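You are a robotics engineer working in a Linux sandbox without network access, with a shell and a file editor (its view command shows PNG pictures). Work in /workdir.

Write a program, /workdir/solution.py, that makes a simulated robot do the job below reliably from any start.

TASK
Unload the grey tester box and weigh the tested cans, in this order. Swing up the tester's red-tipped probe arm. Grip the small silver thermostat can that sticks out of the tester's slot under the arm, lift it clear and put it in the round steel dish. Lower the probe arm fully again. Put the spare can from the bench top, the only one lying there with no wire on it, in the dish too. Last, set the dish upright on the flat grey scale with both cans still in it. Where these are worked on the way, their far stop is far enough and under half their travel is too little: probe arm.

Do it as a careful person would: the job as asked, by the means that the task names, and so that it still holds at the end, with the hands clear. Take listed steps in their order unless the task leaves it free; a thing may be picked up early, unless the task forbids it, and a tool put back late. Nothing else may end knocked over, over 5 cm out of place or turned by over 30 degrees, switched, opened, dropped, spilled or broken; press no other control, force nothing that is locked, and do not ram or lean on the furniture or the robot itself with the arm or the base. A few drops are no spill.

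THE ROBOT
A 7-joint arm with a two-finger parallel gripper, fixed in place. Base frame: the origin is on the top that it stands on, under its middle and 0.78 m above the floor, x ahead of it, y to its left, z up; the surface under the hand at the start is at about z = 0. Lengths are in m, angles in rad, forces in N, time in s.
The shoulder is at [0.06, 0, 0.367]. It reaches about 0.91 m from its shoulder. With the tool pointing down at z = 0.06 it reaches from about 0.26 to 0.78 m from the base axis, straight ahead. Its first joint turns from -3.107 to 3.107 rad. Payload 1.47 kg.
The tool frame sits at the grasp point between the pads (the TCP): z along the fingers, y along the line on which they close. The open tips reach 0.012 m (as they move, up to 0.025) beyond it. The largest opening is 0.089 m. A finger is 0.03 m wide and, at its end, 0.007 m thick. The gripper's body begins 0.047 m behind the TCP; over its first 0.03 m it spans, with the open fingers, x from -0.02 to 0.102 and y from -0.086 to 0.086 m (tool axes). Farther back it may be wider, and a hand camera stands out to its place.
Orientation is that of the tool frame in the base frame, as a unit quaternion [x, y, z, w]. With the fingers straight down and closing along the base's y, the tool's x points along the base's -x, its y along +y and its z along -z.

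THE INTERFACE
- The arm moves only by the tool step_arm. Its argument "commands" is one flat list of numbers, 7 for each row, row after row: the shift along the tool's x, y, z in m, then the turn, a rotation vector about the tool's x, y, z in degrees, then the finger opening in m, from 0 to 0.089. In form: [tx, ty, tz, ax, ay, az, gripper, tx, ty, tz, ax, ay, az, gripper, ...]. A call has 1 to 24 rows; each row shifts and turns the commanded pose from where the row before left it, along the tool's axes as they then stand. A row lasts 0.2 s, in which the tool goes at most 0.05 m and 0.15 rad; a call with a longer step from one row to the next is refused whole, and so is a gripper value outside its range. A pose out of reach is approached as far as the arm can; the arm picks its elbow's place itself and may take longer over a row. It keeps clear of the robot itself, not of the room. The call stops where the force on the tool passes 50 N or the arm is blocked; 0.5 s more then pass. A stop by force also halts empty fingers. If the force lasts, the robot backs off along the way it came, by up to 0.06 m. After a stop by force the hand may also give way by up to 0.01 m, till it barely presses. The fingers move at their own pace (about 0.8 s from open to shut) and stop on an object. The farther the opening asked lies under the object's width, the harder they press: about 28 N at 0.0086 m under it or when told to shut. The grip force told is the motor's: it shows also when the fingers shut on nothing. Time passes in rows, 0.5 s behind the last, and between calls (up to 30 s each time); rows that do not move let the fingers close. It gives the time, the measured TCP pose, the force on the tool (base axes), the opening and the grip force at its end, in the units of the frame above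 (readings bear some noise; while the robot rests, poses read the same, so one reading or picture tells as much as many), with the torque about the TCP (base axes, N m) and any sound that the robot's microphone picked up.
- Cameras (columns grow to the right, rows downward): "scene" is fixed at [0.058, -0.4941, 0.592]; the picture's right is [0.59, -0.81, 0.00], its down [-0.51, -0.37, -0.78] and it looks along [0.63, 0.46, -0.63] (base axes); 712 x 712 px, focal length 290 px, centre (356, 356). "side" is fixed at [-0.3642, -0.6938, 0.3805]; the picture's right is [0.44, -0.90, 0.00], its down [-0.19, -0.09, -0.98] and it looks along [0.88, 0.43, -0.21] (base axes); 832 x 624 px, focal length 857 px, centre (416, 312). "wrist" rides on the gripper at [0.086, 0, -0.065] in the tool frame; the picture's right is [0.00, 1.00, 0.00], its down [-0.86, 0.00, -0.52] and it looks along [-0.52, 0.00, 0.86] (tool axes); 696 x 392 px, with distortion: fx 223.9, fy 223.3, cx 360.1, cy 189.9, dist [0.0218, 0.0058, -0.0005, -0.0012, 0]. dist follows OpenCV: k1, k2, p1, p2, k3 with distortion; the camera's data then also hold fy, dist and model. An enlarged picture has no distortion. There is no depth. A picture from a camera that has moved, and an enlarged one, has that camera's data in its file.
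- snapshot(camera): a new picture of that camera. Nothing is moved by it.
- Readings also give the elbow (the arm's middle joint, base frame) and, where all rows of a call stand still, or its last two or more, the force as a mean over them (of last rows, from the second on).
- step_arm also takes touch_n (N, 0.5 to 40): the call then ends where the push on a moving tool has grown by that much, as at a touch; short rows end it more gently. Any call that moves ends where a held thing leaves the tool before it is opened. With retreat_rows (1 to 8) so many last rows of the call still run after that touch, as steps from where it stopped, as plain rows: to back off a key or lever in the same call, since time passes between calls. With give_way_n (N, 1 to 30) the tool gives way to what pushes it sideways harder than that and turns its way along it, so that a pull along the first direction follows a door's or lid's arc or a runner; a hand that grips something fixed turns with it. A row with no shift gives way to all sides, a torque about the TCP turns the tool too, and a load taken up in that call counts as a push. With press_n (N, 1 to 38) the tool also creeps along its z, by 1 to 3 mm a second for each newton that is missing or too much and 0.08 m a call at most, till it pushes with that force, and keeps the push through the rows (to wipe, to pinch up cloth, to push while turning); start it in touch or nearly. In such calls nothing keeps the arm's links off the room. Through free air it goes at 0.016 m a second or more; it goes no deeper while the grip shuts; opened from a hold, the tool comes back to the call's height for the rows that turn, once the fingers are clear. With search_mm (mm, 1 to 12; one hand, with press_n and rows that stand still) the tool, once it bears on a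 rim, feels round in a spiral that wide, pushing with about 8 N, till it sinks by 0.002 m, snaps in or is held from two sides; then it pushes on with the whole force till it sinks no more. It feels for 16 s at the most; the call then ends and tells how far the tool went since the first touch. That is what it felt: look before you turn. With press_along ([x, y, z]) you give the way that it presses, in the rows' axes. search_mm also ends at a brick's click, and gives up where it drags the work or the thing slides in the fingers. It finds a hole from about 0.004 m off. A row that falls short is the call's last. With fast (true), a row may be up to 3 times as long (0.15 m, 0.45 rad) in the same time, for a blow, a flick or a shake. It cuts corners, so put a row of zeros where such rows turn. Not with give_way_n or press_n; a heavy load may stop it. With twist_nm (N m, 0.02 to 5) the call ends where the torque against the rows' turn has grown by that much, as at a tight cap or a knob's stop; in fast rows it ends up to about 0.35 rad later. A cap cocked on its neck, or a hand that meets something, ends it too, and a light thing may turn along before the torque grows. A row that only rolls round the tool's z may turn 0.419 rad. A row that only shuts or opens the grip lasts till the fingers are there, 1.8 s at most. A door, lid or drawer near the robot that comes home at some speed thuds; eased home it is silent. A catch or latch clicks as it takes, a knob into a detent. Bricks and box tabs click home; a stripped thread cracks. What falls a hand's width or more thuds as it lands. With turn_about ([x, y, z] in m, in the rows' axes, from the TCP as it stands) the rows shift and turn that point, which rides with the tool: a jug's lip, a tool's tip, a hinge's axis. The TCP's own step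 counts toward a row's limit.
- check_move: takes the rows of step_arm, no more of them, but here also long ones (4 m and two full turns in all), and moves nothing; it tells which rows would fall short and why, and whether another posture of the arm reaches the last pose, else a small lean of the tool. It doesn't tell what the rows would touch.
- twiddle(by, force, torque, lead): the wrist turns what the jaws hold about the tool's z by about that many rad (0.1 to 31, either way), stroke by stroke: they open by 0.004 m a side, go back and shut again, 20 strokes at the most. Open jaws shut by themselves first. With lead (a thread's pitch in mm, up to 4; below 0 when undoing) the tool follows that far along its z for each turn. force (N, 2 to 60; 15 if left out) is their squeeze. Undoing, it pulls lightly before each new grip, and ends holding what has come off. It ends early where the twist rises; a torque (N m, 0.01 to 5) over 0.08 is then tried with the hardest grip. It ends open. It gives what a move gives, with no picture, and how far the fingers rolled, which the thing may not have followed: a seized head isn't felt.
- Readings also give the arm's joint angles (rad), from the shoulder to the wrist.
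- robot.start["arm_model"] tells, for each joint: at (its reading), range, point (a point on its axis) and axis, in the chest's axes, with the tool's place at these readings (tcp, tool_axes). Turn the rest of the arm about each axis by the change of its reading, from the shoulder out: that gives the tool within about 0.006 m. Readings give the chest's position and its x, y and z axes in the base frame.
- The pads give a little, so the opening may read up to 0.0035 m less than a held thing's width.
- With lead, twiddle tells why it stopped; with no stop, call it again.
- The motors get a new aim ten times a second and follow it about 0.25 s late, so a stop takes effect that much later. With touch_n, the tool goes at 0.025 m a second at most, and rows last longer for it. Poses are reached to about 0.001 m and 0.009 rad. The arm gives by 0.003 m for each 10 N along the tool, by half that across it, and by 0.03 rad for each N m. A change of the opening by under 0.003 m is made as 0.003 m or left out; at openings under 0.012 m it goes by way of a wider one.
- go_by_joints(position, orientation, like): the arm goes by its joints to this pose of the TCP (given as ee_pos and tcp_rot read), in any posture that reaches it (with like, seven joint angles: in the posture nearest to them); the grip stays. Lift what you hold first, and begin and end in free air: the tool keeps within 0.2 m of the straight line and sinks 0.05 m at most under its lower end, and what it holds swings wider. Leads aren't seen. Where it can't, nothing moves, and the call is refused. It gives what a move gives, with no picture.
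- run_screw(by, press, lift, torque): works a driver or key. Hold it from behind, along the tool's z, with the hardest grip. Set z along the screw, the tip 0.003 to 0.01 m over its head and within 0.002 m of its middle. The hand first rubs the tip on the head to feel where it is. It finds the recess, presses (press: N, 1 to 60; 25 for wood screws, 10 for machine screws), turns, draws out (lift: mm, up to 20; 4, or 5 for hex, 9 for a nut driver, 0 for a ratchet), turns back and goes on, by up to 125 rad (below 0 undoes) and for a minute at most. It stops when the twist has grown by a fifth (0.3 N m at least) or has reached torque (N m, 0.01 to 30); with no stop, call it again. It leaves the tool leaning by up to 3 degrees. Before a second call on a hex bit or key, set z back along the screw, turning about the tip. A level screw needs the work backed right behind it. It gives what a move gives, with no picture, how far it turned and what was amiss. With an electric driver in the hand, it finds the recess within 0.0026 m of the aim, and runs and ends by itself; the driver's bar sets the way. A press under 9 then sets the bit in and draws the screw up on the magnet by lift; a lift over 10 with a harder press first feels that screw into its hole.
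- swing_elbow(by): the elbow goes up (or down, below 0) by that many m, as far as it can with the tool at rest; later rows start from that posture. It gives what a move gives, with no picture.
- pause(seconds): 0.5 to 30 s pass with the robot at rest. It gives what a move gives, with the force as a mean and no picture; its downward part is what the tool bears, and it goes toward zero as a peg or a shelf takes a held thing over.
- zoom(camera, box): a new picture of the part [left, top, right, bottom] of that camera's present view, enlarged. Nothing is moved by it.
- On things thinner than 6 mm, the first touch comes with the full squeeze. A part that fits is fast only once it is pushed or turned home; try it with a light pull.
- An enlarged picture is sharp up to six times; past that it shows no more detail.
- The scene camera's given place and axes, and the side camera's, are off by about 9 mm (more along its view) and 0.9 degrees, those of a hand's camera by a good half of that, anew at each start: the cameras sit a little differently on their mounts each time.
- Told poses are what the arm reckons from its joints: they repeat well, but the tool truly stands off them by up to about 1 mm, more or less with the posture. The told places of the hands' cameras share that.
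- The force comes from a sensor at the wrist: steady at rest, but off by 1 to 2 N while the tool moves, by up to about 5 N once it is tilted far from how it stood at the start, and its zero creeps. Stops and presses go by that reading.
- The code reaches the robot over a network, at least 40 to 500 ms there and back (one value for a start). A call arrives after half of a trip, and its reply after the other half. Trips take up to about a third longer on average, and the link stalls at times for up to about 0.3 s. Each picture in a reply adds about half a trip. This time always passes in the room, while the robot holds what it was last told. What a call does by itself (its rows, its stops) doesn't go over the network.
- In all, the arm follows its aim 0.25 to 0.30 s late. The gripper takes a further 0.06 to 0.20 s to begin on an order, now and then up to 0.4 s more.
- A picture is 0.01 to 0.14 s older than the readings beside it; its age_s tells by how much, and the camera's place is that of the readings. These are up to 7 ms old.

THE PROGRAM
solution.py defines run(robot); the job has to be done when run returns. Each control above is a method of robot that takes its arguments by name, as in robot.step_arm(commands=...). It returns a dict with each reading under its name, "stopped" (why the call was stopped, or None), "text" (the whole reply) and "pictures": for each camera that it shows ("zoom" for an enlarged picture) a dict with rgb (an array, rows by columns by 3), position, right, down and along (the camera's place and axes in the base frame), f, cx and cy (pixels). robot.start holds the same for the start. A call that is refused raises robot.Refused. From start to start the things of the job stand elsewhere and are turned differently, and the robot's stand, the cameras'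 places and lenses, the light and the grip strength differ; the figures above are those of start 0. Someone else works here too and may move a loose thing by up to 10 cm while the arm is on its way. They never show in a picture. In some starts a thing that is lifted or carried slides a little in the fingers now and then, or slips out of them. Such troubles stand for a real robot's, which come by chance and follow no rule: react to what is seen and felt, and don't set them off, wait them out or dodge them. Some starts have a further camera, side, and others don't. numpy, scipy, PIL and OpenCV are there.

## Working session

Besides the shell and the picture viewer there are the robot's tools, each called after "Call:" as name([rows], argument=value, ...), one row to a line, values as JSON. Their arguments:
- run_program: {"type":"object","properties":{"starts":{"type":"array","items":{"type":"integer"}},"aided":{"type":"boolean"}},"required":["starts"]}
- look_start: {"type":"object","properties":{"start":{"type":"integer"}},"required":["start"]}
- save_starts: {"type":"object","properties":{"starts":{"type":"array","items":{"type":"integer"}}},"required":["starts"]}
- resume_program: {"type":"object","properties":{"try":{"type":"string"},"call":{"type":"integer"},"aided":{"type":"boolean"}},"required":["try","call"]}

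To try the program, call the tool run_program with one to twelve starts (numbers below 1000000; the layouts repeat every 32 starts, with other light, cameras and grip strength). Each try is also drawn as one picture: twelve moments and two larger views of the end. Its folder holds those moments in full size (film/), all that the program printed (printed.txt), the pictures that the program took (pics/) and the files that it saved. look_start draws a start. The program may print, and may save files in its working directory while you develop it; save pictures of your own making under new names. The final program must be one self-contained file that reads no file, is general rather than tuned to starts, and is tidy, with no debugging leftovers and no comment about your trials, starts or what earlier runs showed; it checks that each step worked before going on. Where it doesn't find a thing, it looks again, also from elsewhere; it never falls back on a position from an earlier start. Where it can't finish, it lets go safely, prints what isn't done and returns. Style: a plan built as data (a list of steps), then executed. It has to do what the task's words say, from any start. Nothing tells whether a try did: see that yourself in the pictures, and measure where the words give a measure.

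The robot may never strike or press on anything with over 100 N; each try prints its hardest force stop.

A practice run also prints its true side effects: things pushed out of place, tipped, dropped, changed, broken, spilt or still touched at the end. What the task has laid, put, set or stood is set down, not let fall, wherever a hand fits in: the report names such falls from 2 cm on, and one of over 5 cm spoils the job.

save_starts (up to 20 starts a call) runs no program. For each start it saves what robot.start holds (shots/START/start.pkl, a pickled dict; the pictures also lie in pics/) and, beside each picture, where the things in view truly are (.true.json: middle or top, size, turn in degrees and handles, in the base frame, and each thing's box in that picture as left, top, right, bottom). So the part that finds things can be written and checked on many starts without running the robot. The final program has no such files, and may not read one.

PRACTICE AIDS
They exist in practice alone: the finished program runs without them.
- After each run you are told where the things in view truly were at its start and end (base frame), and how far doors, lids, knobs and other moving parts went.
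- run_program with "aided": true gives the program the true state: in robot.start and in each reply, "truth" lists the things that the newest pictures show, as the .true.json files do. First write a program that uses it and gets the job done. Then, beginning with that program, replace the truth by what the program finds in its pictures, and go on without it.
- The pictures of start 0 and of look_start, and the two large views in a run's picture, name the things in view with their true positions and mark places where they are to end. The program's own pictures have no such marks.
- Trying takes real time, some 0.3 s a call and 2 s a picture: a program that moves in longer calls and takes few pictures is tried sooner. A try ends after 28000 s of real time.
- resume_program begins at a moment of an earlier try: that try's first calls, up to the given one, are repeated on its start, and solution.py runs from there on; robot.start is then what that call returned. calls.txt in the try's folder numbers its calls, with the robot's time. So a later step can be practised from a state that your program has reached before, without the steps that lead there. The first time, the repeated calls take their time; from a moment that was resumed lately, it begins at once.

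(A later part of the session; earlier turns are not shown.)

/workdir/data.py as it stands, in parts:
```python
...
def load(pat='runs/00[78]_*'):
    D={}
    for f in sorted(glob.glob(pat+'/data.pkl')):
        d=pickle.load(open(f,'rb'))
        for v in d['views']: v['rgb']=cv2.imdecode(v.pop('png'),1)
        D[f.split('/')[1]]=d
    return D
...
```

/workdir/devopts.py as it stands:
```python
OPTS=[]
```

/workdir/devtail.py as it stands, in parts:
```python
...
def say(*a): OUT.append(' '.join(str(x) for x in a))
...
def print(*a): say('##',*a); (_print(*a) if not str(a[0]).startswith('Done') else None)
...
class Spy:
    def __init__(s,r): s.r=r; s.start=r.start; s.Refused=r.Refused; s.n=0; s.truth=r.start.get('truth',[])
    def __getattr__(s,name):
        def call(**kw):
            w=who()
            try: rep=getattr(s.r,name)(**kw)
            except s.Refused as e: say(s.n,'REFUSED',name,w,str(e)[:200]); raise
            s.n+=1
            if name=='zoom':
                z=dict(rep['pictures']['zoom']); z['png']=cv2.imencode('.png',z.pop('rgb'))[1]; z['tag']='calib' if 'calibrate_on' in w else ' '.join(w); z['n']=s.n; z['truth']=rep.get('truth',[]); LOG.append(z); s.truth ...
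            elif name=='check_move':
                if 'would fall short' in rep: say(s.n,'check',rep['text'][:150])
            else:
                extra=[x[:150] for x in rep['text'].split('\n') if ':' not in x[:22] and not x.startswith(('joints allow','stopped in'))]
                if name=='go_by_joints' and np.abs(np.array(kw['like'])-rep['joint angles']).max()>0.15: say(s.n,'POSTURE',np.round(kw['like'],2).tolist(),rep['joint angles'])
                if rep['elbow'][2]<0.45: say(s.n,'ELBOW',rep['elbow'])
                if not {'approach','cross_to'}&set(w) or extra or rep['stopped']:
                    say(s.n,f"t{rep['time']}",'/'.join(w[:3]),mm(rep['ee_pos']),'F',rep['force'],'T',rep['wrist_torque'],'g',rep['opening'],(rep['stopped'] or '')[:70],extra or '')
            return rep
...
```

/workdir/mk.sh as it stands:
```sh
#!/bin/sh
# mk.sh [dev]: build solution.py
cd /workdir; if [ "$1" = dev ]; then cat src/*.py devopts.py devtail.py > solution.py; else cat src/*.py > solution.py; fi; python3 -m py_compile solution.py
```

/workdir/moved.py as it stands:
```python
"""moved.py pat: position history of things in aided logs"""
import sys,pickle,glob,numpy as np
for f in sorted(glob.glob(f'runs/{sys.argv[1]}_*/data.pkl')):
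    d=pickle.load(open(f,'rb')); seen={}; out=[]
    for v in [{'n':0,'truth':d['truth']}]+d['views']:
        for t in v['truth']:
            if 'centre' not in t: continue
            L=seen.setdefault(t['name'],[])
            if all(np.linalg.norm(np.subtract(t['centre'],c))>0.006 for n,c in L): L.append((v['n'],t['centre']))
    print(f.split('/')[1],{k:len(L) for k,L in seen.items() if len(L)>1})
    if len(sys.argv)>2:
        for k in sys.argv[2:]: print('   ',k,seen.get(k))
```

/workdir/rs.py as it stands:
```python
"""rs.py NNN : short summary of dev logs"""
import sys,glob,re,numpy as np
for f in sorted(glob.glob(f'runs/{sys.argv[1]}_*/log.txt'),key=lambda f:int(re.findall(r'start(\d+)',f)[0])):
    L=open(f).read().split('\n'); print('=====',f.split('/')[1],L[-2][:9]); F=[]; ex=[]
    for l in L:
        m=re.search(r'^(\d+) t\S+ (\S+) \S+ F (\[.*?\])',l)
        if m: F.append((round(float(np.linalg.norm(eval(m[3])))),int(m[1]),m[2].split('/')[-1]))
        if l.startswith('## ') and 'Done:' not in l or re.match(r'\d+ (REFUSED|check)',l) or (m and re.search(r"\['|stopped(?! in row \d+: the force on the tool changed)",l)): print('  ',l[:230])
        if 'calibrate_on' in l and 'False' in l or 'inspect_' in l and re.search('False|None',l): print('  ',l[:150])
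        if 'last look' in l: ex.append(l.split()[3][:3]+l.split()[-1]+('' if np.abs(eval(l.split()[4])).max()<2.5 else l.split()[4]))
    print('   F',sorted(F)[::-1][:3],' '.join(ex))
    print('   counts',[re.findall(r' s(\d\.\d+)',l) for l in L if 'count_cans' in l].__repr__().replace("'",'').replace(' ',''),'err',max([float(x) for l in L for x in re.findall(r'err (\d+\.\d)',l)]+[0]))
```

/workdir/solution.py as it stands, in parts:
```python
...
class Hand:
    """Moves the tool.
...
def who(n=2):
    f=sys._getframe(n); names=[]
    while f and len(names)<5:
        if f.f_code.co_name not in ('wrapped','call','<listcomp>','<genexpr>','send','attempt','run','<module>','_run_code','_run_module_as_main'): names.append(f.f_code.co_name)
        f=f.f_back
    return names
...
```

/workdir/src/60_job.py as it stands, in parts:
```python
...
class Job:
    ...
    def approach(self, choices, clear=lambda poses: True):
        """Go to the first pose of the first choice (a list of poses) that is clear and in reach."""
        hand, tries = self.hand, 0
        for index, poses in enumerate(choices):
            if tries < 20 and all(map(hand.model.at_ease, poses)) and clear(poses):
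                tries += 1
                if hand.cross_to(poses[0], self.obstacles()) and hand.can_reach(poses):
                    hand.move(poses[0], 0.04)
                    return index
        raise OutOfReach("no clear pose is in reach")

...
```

```bash
cd /workdir; python3 rs.py 023; python3 moved.py 023; cat runs/023_*/printed.txt | sort | uniq -c | head
```

```text
===== 023_start3200 cpu 92.96
   F [(8, 95, 'put_can'), (6, 96, 'put_can'), (5, 58, 'swing_probe')] pic0.91 pic1.04
   counts [[],[0.79],[0.80],[0.96,0.76],[0.97,0.81],[0.99,0.63]] err 2.3
===== 023_start6756 cpu 86.17
   F [(13, 136, 'swing_probe'), (13, 98, 'put_can'), (11, 99, 'put_can')] pic0.94 pic1.0
   counts [[],[0.84],[0.84],[0.85,0.84],[0.84,0.81],[0.83,0.69]] err 1.9
===== 023_start10662 cpu 78.20
   F [(21, 54, 'swing_probe'), (9, 93, 'put_can'), (9, 92, 'put_can')] pic0.94 pic0.86
   counts [[],[0.80],[0.82],[0.82,0.74],[0.81,0.75],[0.76,0.62]] err 1.4
===== 023_start14629 cpu 79.95
   F [(17, 53, 'swing_probe'), (8, 127, 'swing_probe'), (7, 126, 'swing_probe')] pic0.63 pic1.11
   counts [[],[0.83],[0.82],[0.83,0.82],[0.84,0.84],[1.04,0.63]] err 1.2
===== 023_start38440 cpu 84.94
   F [(7, 95, 'put_can'), (6, 96, 'put_can'), (5, 134, 'swing_probe')] pic0.91 pic1.16
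   counts [[],[0.83],[0.84],[0.85,0.84],[0.86,0.83],[0.76,0.69]] err 3.1
===== 023_start80105 cpu 83.81
   40 REFUSED go_by_joints ['swing','cross_to','approach','approach','look_from'] it found no way there; nothing moved
   58 REFUSED go_by_joints ['swing','cross_to','approach','approach','look_from'] it found no way there; nothing moved
   99 REFUSED go_by_joints ['swing','cross_to','approach','approach','lay_in_dish'] it found no way there; nothing moved
   120 REFUSED go_by_joints ['swing','cross_to','approach','approach','look_from'] it found no way there; nothing moved
   139 REFUSED go_by_joints ['swing','cross_to','approach','approach','look_from'] it found no way there; nothing moved
   F [(20, 53, 'swing_probe'), (8, 95, 'put_can'), (6, 94, 'put_can')] pic0.99 pic1.02
   counts [[],[0.90],[0.89],[0.92,0.72],[0.90,0.74],[0.95,0.81]] err 1.4
===== 023_start128042 cpu 73.77
   40 REFUSED go_by_joints ['swing','cross_to','approach','approach','look_from'] it found no way there; nothing moved
   58 REFUSED go_by_joints ['swing','cross_to','approach','approach','look_from'] it found no way there; nothing moved
   119 REFUSED go_by_joints ['swing','cross_to','approach','approach','look_from'] it found no way there; nothing moved
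   138 REFUSED go_by_joints ['swing','cross_to','approach','approach','look_from'] it found no way there; nothing moved
   F [(17, 53, 'swing_probe'), (7, 232, 'weigh_dish'), (7, 134, 'swing_probe')] pic0.92 pic1.08
   counts [[],[0.79],[0.72],[0.90,0.73],[0.89,0.73],[0.93,0.70]] err 3.0
===== 023_start224043 cpu 75.26
   F [(15, 53, 'swing_probe'), (7, 90, 'put_can'), (6, 128, 'swing_probe')] pic0.96 pic1.04
   counts [[],[0.80],[0.80],[0.79,0.79],[0.78,0.78],[1.00,0.79]] err 2.5
===== 023_start288044 cpu 78.01
   F [(17, 54, 'swing_probe'), (6, 134, 'swing_probe'), (6, 133, 'swing_probe')] pic0.92 pic1.07
   counts [[],[0.84],[0.82],[0.85,0.84],[0.85,0.83],[0.91,0.76]] err 1.1
===== 023_start384045 cpu 76.97
   94 REFUSED go_by_joints ['swing','cross_to','approach','approach','lay_in_dish'] it found no way there; nothing moved
   94 REFUSED go_by_joints ['swing','cross_to','approach','approach','lay_in_dish'] it found no way there; nothing moved
   94 REFUSED go_by_joints ['swing','cross_to','approach','approach','lay_in_dish'] it found no way there; nothing moved
   94 REFUSED go_by_joints ['swing','cross_to','approach','approach','lay_in_dish'] it found no way there; nothing moved
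   94 REFUSED go_by_joints ['swing','cross_to','approach','approach','lay_in_dish'] it found no way there; nothing moved
   94 REFUSED go_by_joints ['swing','cross_to','approach','approach','lay_in_dish'] it found no way there; nothing moved
   94 REFUSED go_by_joints ['swing','cross_to','approach','approach','lay_in_dish'] it found no way there; nothing moved
   94 REFUSED go_by_joints ['swing','cross_to','approach','approach','lay_in_dish'] it found no way there; nothing moved
   F [(17, 53, 'swing_probe'), (8, 129, 'swing_probe'), (7, 128, 'swing_probe')] pic0.99 pic1.04
   counts [[],[0.66],[0.78],[0.86,0.78],[0.84,0.76],[0.98,0.70]] err 1.6
===== 023_start640046 cpu 77.10
   93 REFUSED go_by_joints ['swing','cross_to','approach','approach','lay_in_dish'] it found no way there; nothing moved
   93 REFUSED go_by_joints ['swing','cross_to','approach','approach','lay_in_dish'] it found no way there; nothing moved
   93 REFUSED go_by_joints ['swing','cross_to','approach','approach','lay_in_dish'] it found no way there; nothing moved
   93 REFUSED go_by_joints ['swing','cross_to','approach','approach','lay_in_dish'] it found no way there; nothing moved
   93 REFUSED go_by_joints ['swing','cross_to','approach','approach','lay_in_dish'] it found no way there; nothing moved
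   93 REFUSED go_by_joints ['swing','cross_to','approach','approach','lay_in_dish'] it found no way there; nothing moved
   93 REFUSED go_by_joints ['swing','cross_to','approach','approach','lay_in_dish'] it found no way there; nothing moved
   93 REFUSED go_by_joints ['swing','cross_to','approach','approach','lay_in_dish'] it found no way there; nothing moved
   F [(18, 53, 'swing_probe'), (7, 89, 'put_can'), (5, 128, 'swing_probe')] pic0.97 pic1.09
   counts [[],[0.83],[0.81],[0.92,0.82],[0.93,0.81],[0.98,0.75]] err 1.5
===== 023_start960047 cpu 82.84
   40 REFUSED go_by_joints ['swing','cross_to','approach','approach','look_from'] it found no way there; nothing moved
   58 REFUSED go_by_joints ['swing','cross_to','approach','approach','look_from'] it found no way there; nothing moved
   120 REFUSED go_by_joints ['swing','cross_to','approach','approach','look_from'] it found no way there; nothing moved
   139 REFUSED go_by_joints ['swing','cross_to','approach','approach','look_from'] it found no way there; nothing moved
   F [(20, 53, 'swing_probe'), (10, 94, 'put_can'), (8, 93, 'put_can')] pic0.95 pic1.06
   counts [[],[0.79],[0.79],[0.86,0.76],[0.88,0.80],[0.81,0.70]] err 1.8
023_start10662 {'probe arm': 2, 'thermostat can': 9, 'steel parts dish': 2, 'thermostat': 4, 'lead wire': 4, 'sleeve': 12}
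023_start128042 {'probe arm': 2, 'thermostat can': 9, 'steel parts dish': 2, 'sleeve': 12, 'thermostat': 2}
023_start14629 {'probe arm': 2, 'thermostat can': 9, 'steel parts dish': 2, 'sleeve': 12}
023_start224043 {'probe arm': 2, 'thermostat can': 9, 'steel parts dish': 2, 'sleeve': 12, 'thermostat': 2}
023_start288044 {'probe arm': 2, 'thermostat can': 9, 'steel parts dish': 2, 'sleeve': 12, 'thermostat': 3}
023_start3200 {'probe arm': 2, 'thermostat can': 9, 'steel parts dish': 2, 'thermostat': 5, 'sleeve': 12, 'lead wire': 3}
023_start384045 {'probe arm': 2, 'thermostat can': 9, 'steel parts dish': 2, 'sleeve': 12, 'thermostat': 2}
023_start38440 {'probe arm': 2, 'thermostat can': 9, 'steel parts dish': 2, 'thermostat': 4, 'sleeve': 12, 'lead wire': 3}
023_start640046 {'probe arm': 2, 'thermostat can': 9, 'steel parts dish': 2, 'sleeve': 12, 'thermostat': 2}
023_start6756 {'probe arm': 2, 'thermostat can': 8, 'steel parts dish': 2, 'lead wire': 5, 'sleeve offcut': 3, 'thermostat': 4, 'sleeve': 12}
023_start80105 {'probe arm': 2, 'thermostat can': 9, 'steel parts dish': 2, 'sleeve': 12, 'thermostat': 3}
023_start960047 {'probe arm': 2, 'thermostat can': 9, 'steel parts dish': 2, 'sleeve': 12, 'thermostat': 2}
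```

```bash
cd /workdir && grep -n -B3 -A3 "^94 REFUSED" runs/023_start384045/log.txt | cut -c1-220 | uniq | head -30; sed -n 88,104p runs/023_start384045/calls.txt | cut -c1-330; echo; sed -n 38,44p runs/023_start960047/calls.txt | cut -c1-330
```

```text
32-92 t130.4 draw_up/pick_can/put_can [502.7,205.1,93.3] F [-0.1,-0.7,-0.1] T [0.08,-0.02,0.04] g 0.0092  
33-93 t131.8 draw_up/pick_can/put_can [502.5,205.1,116.0] F [0.0,-0.7,-0.1] T [0.09,0.01,0.04] g 0.0092  
34-94 t132.8 move/pick_can/put_can [487.3,204.3,142.5] F [-0.1,-0.6,0.0] T [0.07,-0.01,0.04] g 0.0092  
35:94 REFUSED go_by_joints ['swing','cross_to','approach','approach','lay_in_dish'] it found no way there; nothing moved
36:94 REFUSED go_by_joints ['swing','cross_to','approach','approach','lay_in_dish'] it found no way there; nothing moved
37:94 REFUSED go_by_joints ['swing','cross_to','approach','approach','lay_in_dish'] it found no way there; nothing moved
38:94 REFUSED go_by_joints ['swing','cross_to','approach','approach','lay_in_dish'] it found no way there; nothing moved
39:94 REFUSED go_by_joints ['swing','cross_to','approach','approach','lay_in_dish'] it found no way there; nothing moved
40:94 REFUSED go_by_joints ['swing','cross_to','approach','approach','lay_in_dish'] it found no way there; nothing moved
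41:94 REFUSED go_by_joints ['swing','cross_to','approach','approach','lay_in_dish'] it found no way there; nothing moved
42:94 REFUSED go_by_joints ['swing','cross_to','approach','approach','lay_in_dish'] it found no way there; nothing moved
43-  > approach lay_in_dish 8 lean/roll [-10.0,-28.0,-20.0] q [0.1,0.4,-0.0,2.7,0.6,-0.5,-0.0]
44-  > 100 dish_shift [2.0,-1.7,0.0]
45-101 t142.7 move/lay_in_dish/put_can [483.3,-84.1,85.3] F [-0.2,-0.5,-0.1] T [0.07,-0.02,0.04] g 0.0092  
88 123.8 s step_arm
89 125.1 s step_arm
90 127.1 s step_arm
91 129.1 s step_arm
92 130.4 s step_arm
93 131.8 s step_arm
94 132.8 s step_arm
95 137.4 s go_by_joints
96 139.0 s go_by_joints
97 140.8 s go_by_joints
98 140.8 s check_move
99 141.7 s step_arm
100 141.7 s zoom
101 142.7 s step_arm
102 146.4 s step_arm
103 147.4 s step_arm
104 148.4 s step_arm

38 34.1 s step_arm
39 34.2 s zoom
40 62.7 s go_by_joints
41 64.6 s go_by_joints
42 66.3 s go_by_joints
43 66.4 s check_move
44 67.2 s step_arm
```

```bash
cd /workdir && python3 - <<'E'
s=open('devtail.py').read()
s=s.replace("say(s.n,'REFUSED',name,w,str(e)[:200]); raise","say(s.n,'REFUSED',name,w[-1],str(e)[:40],'from',s.q,s.p,'like',np.round(kw.get('like',0),2).tolist(),np.round(kw.get('position',0),3).tolist()); raise")
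s=s.replace("            s.n+=1\n","            s.n+=1\n            if 'joint angles' in rep: s.q=np.round(rep['joint angles'],2).tolist(); s.p=np.round(rep['ee_pos'],3).tolist()\n")
s=s.replace("s.n=0; s.truth","s.n=0; s.q=s.p=None; s.truth")
open('devtail.py','w').write(s)
E
./mk.sh dev; python3 -c "
import pickle
s=pickle.load(open('shots/0/start.pkl','rb')); print(s['arm_model']['range'])"
```

```text
[[-3.05433, 3.05433], [-2.02458, 2.05949], [-3.05433, 3.05433], [-0.05236, 3.15905], [-3.05433, 3.05433], [-1.65806, 3.10669], [-3.05433, 3.05433]]
```

Call:
run_program(starts=[384045,80105], aided=true)

```text
start 384045: the program ran to its end; ended at 320 s after 253 calls; force stops 0; side effects: none; picture: runs/024_start384045/film.png
truly, at the start (base frame, m): probe arm middle [0.525, 0.195, 0.081], turned to -3.0 degrees (shut -3.0, open 100.0); thermostat can middle [0.515, 0.205, 0.06], turned 0.0 degrees; steel parts dish middle [0.493, -0.072, 0.021], turned -82.0 degrees; thermostat can middle [0.226, 0.093, 0.009], turned 54.0 degrees; counting scale pan top [0.714, 0.003, 0.018], turned 0.0 degrees; counting scale middle [0.714, -0.015, 0.009], turned 0.0 degrees; test key middle [0.585, 0.18, 0.055], slid to -0.0 (shut 0.0, open 0.004); tester power switch middle [0.63, 0.17, 0.058], slid to 0.0 (shut 0.0, open 0.018); counting scale tare button middle [0.769, -0.101, 0.019], slid to -0.0 (shut 0.0, open 0.002)
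truly, at the end (base frame, m): probe arm middle [0.525, 0.195, 0.081], turned to -3.0 degrees (shut -3.0, open 100.0); thermostat can middle [0.715, -0.015, 0.041], turned -32.0 degrees; steel parts dish middle [0.714, 0.003, 0.039], turned -84.0 degrees; thermostat can middle [0.726, 0.014, 0.041], turned 52.0 degrees; counting scale pan top [0.714, 0.003, 0.018], turned 0.0 degrees; tester power switch middle [0.63, 0.17, 0.058], slid to 0.0 (shut 0.0, open 0.018); counting scale middle [0.714, -0.015, 0.009], turned 0.0 degrees; test key middle [0.585, 0.18, 0.055], slid to -0.0 (shut 0.0, open 0.004); counting scale tare button middle [0.769, -0.101, 0.019], slid to -0.0 (shut 0.0, open 0.002); marker pen middle [0.794, 0.18, 0.009], turned 90.0 degrees; insulating tape middle [0.784, 0.31, 0.01], turned 0.0 degrees; thermostat can middle [0.629, 0.432, 0.167], turned -25.0 degrees; rubber stamp middle [1.01, 0.21, 0.159], turned 0.0 degrees; sleeve middle [0.321, 0.212, 0.005], turned -92.0 degrees; sleeve middle [0.313, 0.214, 0.007], turned 37.0 degrees; sleeve middle [0.281, 0.197, 0.019], turned 17.0 degrees
truly, parts that move: probe arm turns from -3 (shut) to 100 (open) degrees: -3 at the start, -3 to 100 on the way, -3 at the end; test key slides from 0 (shut) to 4 (open) mm: -0 at the start, -0 to -0 on the way, -0 at the end; tester power switch slides from 0 (shut) to 18 (open) mm: 0 at the start, 0 to 0 on the way, 0 at the end; counting scale tare button slides from 0 (shut) to 2 (open) mm: -0 at the start, -0 to -0 on the way, -0 at the end; top second small parts cabinet drawer slides from 0 (shut) to 125 (open) mm: 0 at the start, 0 to 0 on the way, 0 at the end; top third small parts cabinet drawer slides from 0 (shut) to 125 (open) mm: 0 at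 the start, 0 to 0 on the way, 0 at the end; top left small parts cabinet drawer slides from 0 (shut) to 125 (open) mm: 0 at the start, 0 to 0 on the way, 0 at the end; second second small parts cabinet drawer slides from 0 (shut) to 125 (open) mm: 0 at the start, 0 to 0 on the way, 0 at the end

start 80105: the program ran to its end; ended at 337 s after 256 calls; force stops 0; side effects: none; picture: runs/024_start80105/film.png
truly, at the start (base frame, m): probe arm middle [0.575, 0.245, 0.081], turned to -3.0 degrees (shut -3.0, open 100.0); thermostat can middle [0.565, 0.255, 0.06], turned 0.0 degrees; steel parts dish middle [0.468, -0.015, 0.021], turned -179.0 degrees; thermostat can middle [0.266, 0.013, 0.009], turned 101.0 degrees; counting scale pan top [0.72, 0.002, 0.018], turned 0.0 degrees; test key middle [0.635, 0.23, 0.055], slid to -0.0 (shut 0.0, open 0.004); counting scale middle [0.72, -0.016, 0.009], turned 0.0 degrees; tester power switch middle [0.68, 0.22, 0.058], slid to 0.0 (shut 0.0, open 0.018); sleeve middle [0.331, 0.247, 0.019], turned 17.0 degrees; sleeve middle [0.311, 0.223, 0.006], turned 104.0 degrees; sleeve middle [0.317, 0.237, 0.008], turned -77.0 degrees; sleeve middle [0.371, 0.262, 0.005], turned -92.0 degrees; sleeve middle [0.363, 0.264, 0.007], turned 37.0 degrees; sleeve middle [0.322, 0.268, 0.011], turned 113.0 degrees; sleeve middle [0.307, 0.254, 0.002], turned -111.0 degrees; sleeve middle [0.289, 0.247, 0.002], turned 62.0 degrees
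truly, at the end (base frame, m): probe arm middle [0.575, 0.245, 0.081], turned to -3.0 degrees (shut -3.0, open 100.0); thermostat can middle [0.705, 0.014, 0.041], turned -4.0 degrees; steel parts dish middle [0.717, 0.001, 0.039], turned 177.0 degrees; thermostat can middle [0.736, -0.02, 0.041], turned 127.0 degrees; counting scale pan top [0.72, 0.002, 0.018], turned 0.0 degrees; counting scale middle [0.72, -0.016, 0.009], turned 0.0 degrees; tester power switch middle [0.68, 0.22, 0.058], slid to 0.0 (shut 0.0, open 0.018); test key middle [0.635, 0.23, 0.055], slid to -0.0 (shut 0.0, open 0.004); counting scale tare button middle [0.775, -0.102, 0.019], slid to -0.0 (shut 0.0, open 0.002); marker pen middle [0.8, 0.179, 0.009], turned 90.0 degrees; insulating tape middle [0.79, 0.309, 0.01], turned 0.0 degrees; sleeve middle [0.371, 0.262, 0.005], turned -92.0 degrees; sleeve middle [0.363, 0.264, 0.007], turned 37.0 degrees; sleeve middle [0.331, 0.247, 0.019], turned 17.0 degrees; sleeve middle [0.317, 0.237, 0.008], turned -77.0 degrees; sleeve middle [0.311, 0.223, 0.006], turned 104.0 degrees
truly, parts that move: probe arm turns from -3 (shut) to 100 (open) degrees: -3 at the start, -3 to 100 on the way, -3 at the end; test key slides from 0 (shut) to 4 (open) mm: -0 at the start, -0 to -0 on the way, -0 at the end; tester power switch slides from 0 (shut) to 18 (open) mm: 0 at the start, 0 to 0 on the way, 0 at the end; top second small parts cabinet drawer slides from 0 (shut) to 125 (open) mm: 0 at the start, 0 to 0 on the way, 0 at the end; top left small parts cabinet drawer slides from 0 (shut) to 125 (open) mm: 0 at the start, 0 to 0 on the way, 0 at the end; top third small parts cabinet drawer slides from 0 (shut) to 125 (open) mm: 0 at the start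, 0 to 0 on the way, 0 at the end; counting scale tare button slides from 0 (shut) to 2 (open) mm: -0 at the start, -0 to -0 on the way, -0 at the end; second second small parts cabinet drawer slides from 0 (shut) to 125 (open) mm: 0 at the start, 0 to 0 on the way, 0 at the end
```

```bash
cd /workdir && grep -h REFUSED runs/024_*/log.txt | cut -c1-260; grep -h "> approach" runs/024_start384045/log.txt
```

```text
94 REFUSED go_by_joints lay_in_dish it found no way there; nothing moved from [0.4,0.26,-0.01,2.4,-1.6,0.19,1.94] [0.487,0.205,0.142] like [0.09,0.34,-0.01,2.57,-0.9,-0.18,0.97] [0.476,0.129,0.103]
94 REFUSED go_by_joints lay_in_dish it found no way there; nothing moved from [0.4,0.26,-0.01,2.4,-1.6,0.19,1.94] [0.487,0.205,0.142] like [0.09,0.35,-0.0,2.55,-0.91,-0.16,0.97] [0.484,0.125,0.104]
94 REFUSED go_by_joints lay_in_dish it found no way there; nothing moved from [0.4,0.26,-0.01,2.4,-1.6,0.19,1.94] [0.487,0.205,0.142] like [0.08,0.34,-0.01,2.59,-0.91,-0.19,0.96] [0.47,0.125,0.102]
94 REFUSED go_by_joints lay_in_dish it found no way there; nothing moved from [0.4,0.26,-0.01,2.4,-1.6,0.19,1.94] [0.487,0.205,0.142] like [0.06,0.35,-0.0,2.53,-0.94,-0.15,0.98] [0.489,0.116,0.104]
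94 REFUSED go_by_joints lay_in_dish it found no way there; nothing moved from [0.4,0.26,-0.01,2.4,-1.6,0.19,1.94] [0.487,0.205,0.142] like [0.05,0.34,-0.01,2.59,-0.94,-0.19,0.96] [0.47,0.115,0.101]
94 REFUSED go_by_joints lay_in_dish it found no way there; nothing moved from [0.4,0.26,-0.01,2.4,-1.6,0.19,1.94] [0.487,0.205,0.142] like [0.04,0.35,-0.0,2.54,-0.96,-0.16,0.98] [0.489,0.106,0.103]
94 REFUSED go_by_joints lay_in_dish it found no way there; nothing moved from [0.4,0.26,-0.01,2.4,-1.6,0.19,1.94] [0.487,0.205,0.142] like [0.03,0.34,-0.01,2.58,-0.96,-0.18,0.96] [0.475,0.105,0.101]
94 REFUSED go_by_joints lay_in_dish it found no way there; nothing moved from [0.4,0.26,-0.01,2.4,-1.6,0.19,1.94] [0.487,0.205,0.142] like [0.02,0.35,-0.01,2.55,-0.97,-0.17,0.97] [0.483,0.102,0.102]
40 REFUSED go_by_joints look_from it found no way there; nothing moved from [-0.16,-0.61,0.48,2.61,-0.15,0.76,0.23] [0.435,0.071,0.348] like [-0.54,-0.62,0.97,2.79,-0.3,0.06,0.43] [0.479,0.132,0.308]
58 REFUSED go_by_joints look_from it found no way there; nothing moved from [-0.41,-0.22,0.96,2.49,-0.28,-0.08,1.12] [0.514,0.301,0.364] like [-0.9,-0.61,1.44,2.96,-0.45,-0.63,0.64] [0.418,0.211,0.226]
119 REFUSED go_by_joints look_from it found no way there; nothing moved from [-0.44,-0.5,0.75,2.89,-0.35,-0.06,0.43] [0.464,0.1,0.278] like [-0.9,-0.61,1.44,2.96,-0.45,-0.63,0.64] [0.418,0.211,0.226]
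138 REFUSED go_by_joints look_from it found no way there; nothing moved from [-0.11,-0.05,0.57,2.41,-0.24,0.07,1.32] [0.547,0.259,0.331] like [-0.9,-0.61,1.44,2.96,-0.45,-0.63,0.64] [0.418,0.211,0.226]
  > approach swing_probe 0 lean/roll [0.0,0.0,-108.0] q [0.4,0.3,-0.0,2.1,0.0,0.7,1.9]
  > approach pick_can 57 lean/roll [-12.0,-27.0,-24.0] q [0.4,0.2,-0.0,2.4,-1.6,0.2,2.0]
  > approach lay_in_dish 8 lean/roll [-11.0,-28.0,-21.0] q [0.1,0.4,-0.0,2.7,0.6,-0.5,-0.0]
  > approach swing_probe 0 lean/roll [0.0,0.0,-118.0] q [0.6,0.3,-0.0,1.9,0.0,0.9,2.1]
  > approach pick_can 6 lean/roll [-7.0,13.0,28.0] q [0.6,-0.1,-0.0,2.9,-0.2,0.5,-0.2]
  > approach lay_in_dish 0 lean/roll [-13.0,8.0,60.0] q [-0.0,0.5,-0.0,2.2,-0.3,0.7,-0.7]
  > approach grip_dish 0 lean/roll [-24.0,1.0,-4.0] q [0.2,0.4,-0.0,2.3,-0.7,0.7,0.8]
```

```bash
cd /workdir && sed -i 's/if tries < 20 and/if tries < 40 and/' src/60_job.py && cat > exp_tail.py <<'E'

_feel=Hand.feel; _seen=[]
def feel(h,*a,**k):
    if 'carry_dish' in who(1) and not _seen:
        _seen.append(1)
        def scale_look(): h.robot.zoom(camera='wrist',box=[0,0,696,392])
        scale_look()
    return _feel(h,*a,**k)
Hand.feel=feel
E
./mk.sh dev; cat exp_tail.py >> solution.py; python3 -m py_compile solution.py
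```

```text
(no output)
```

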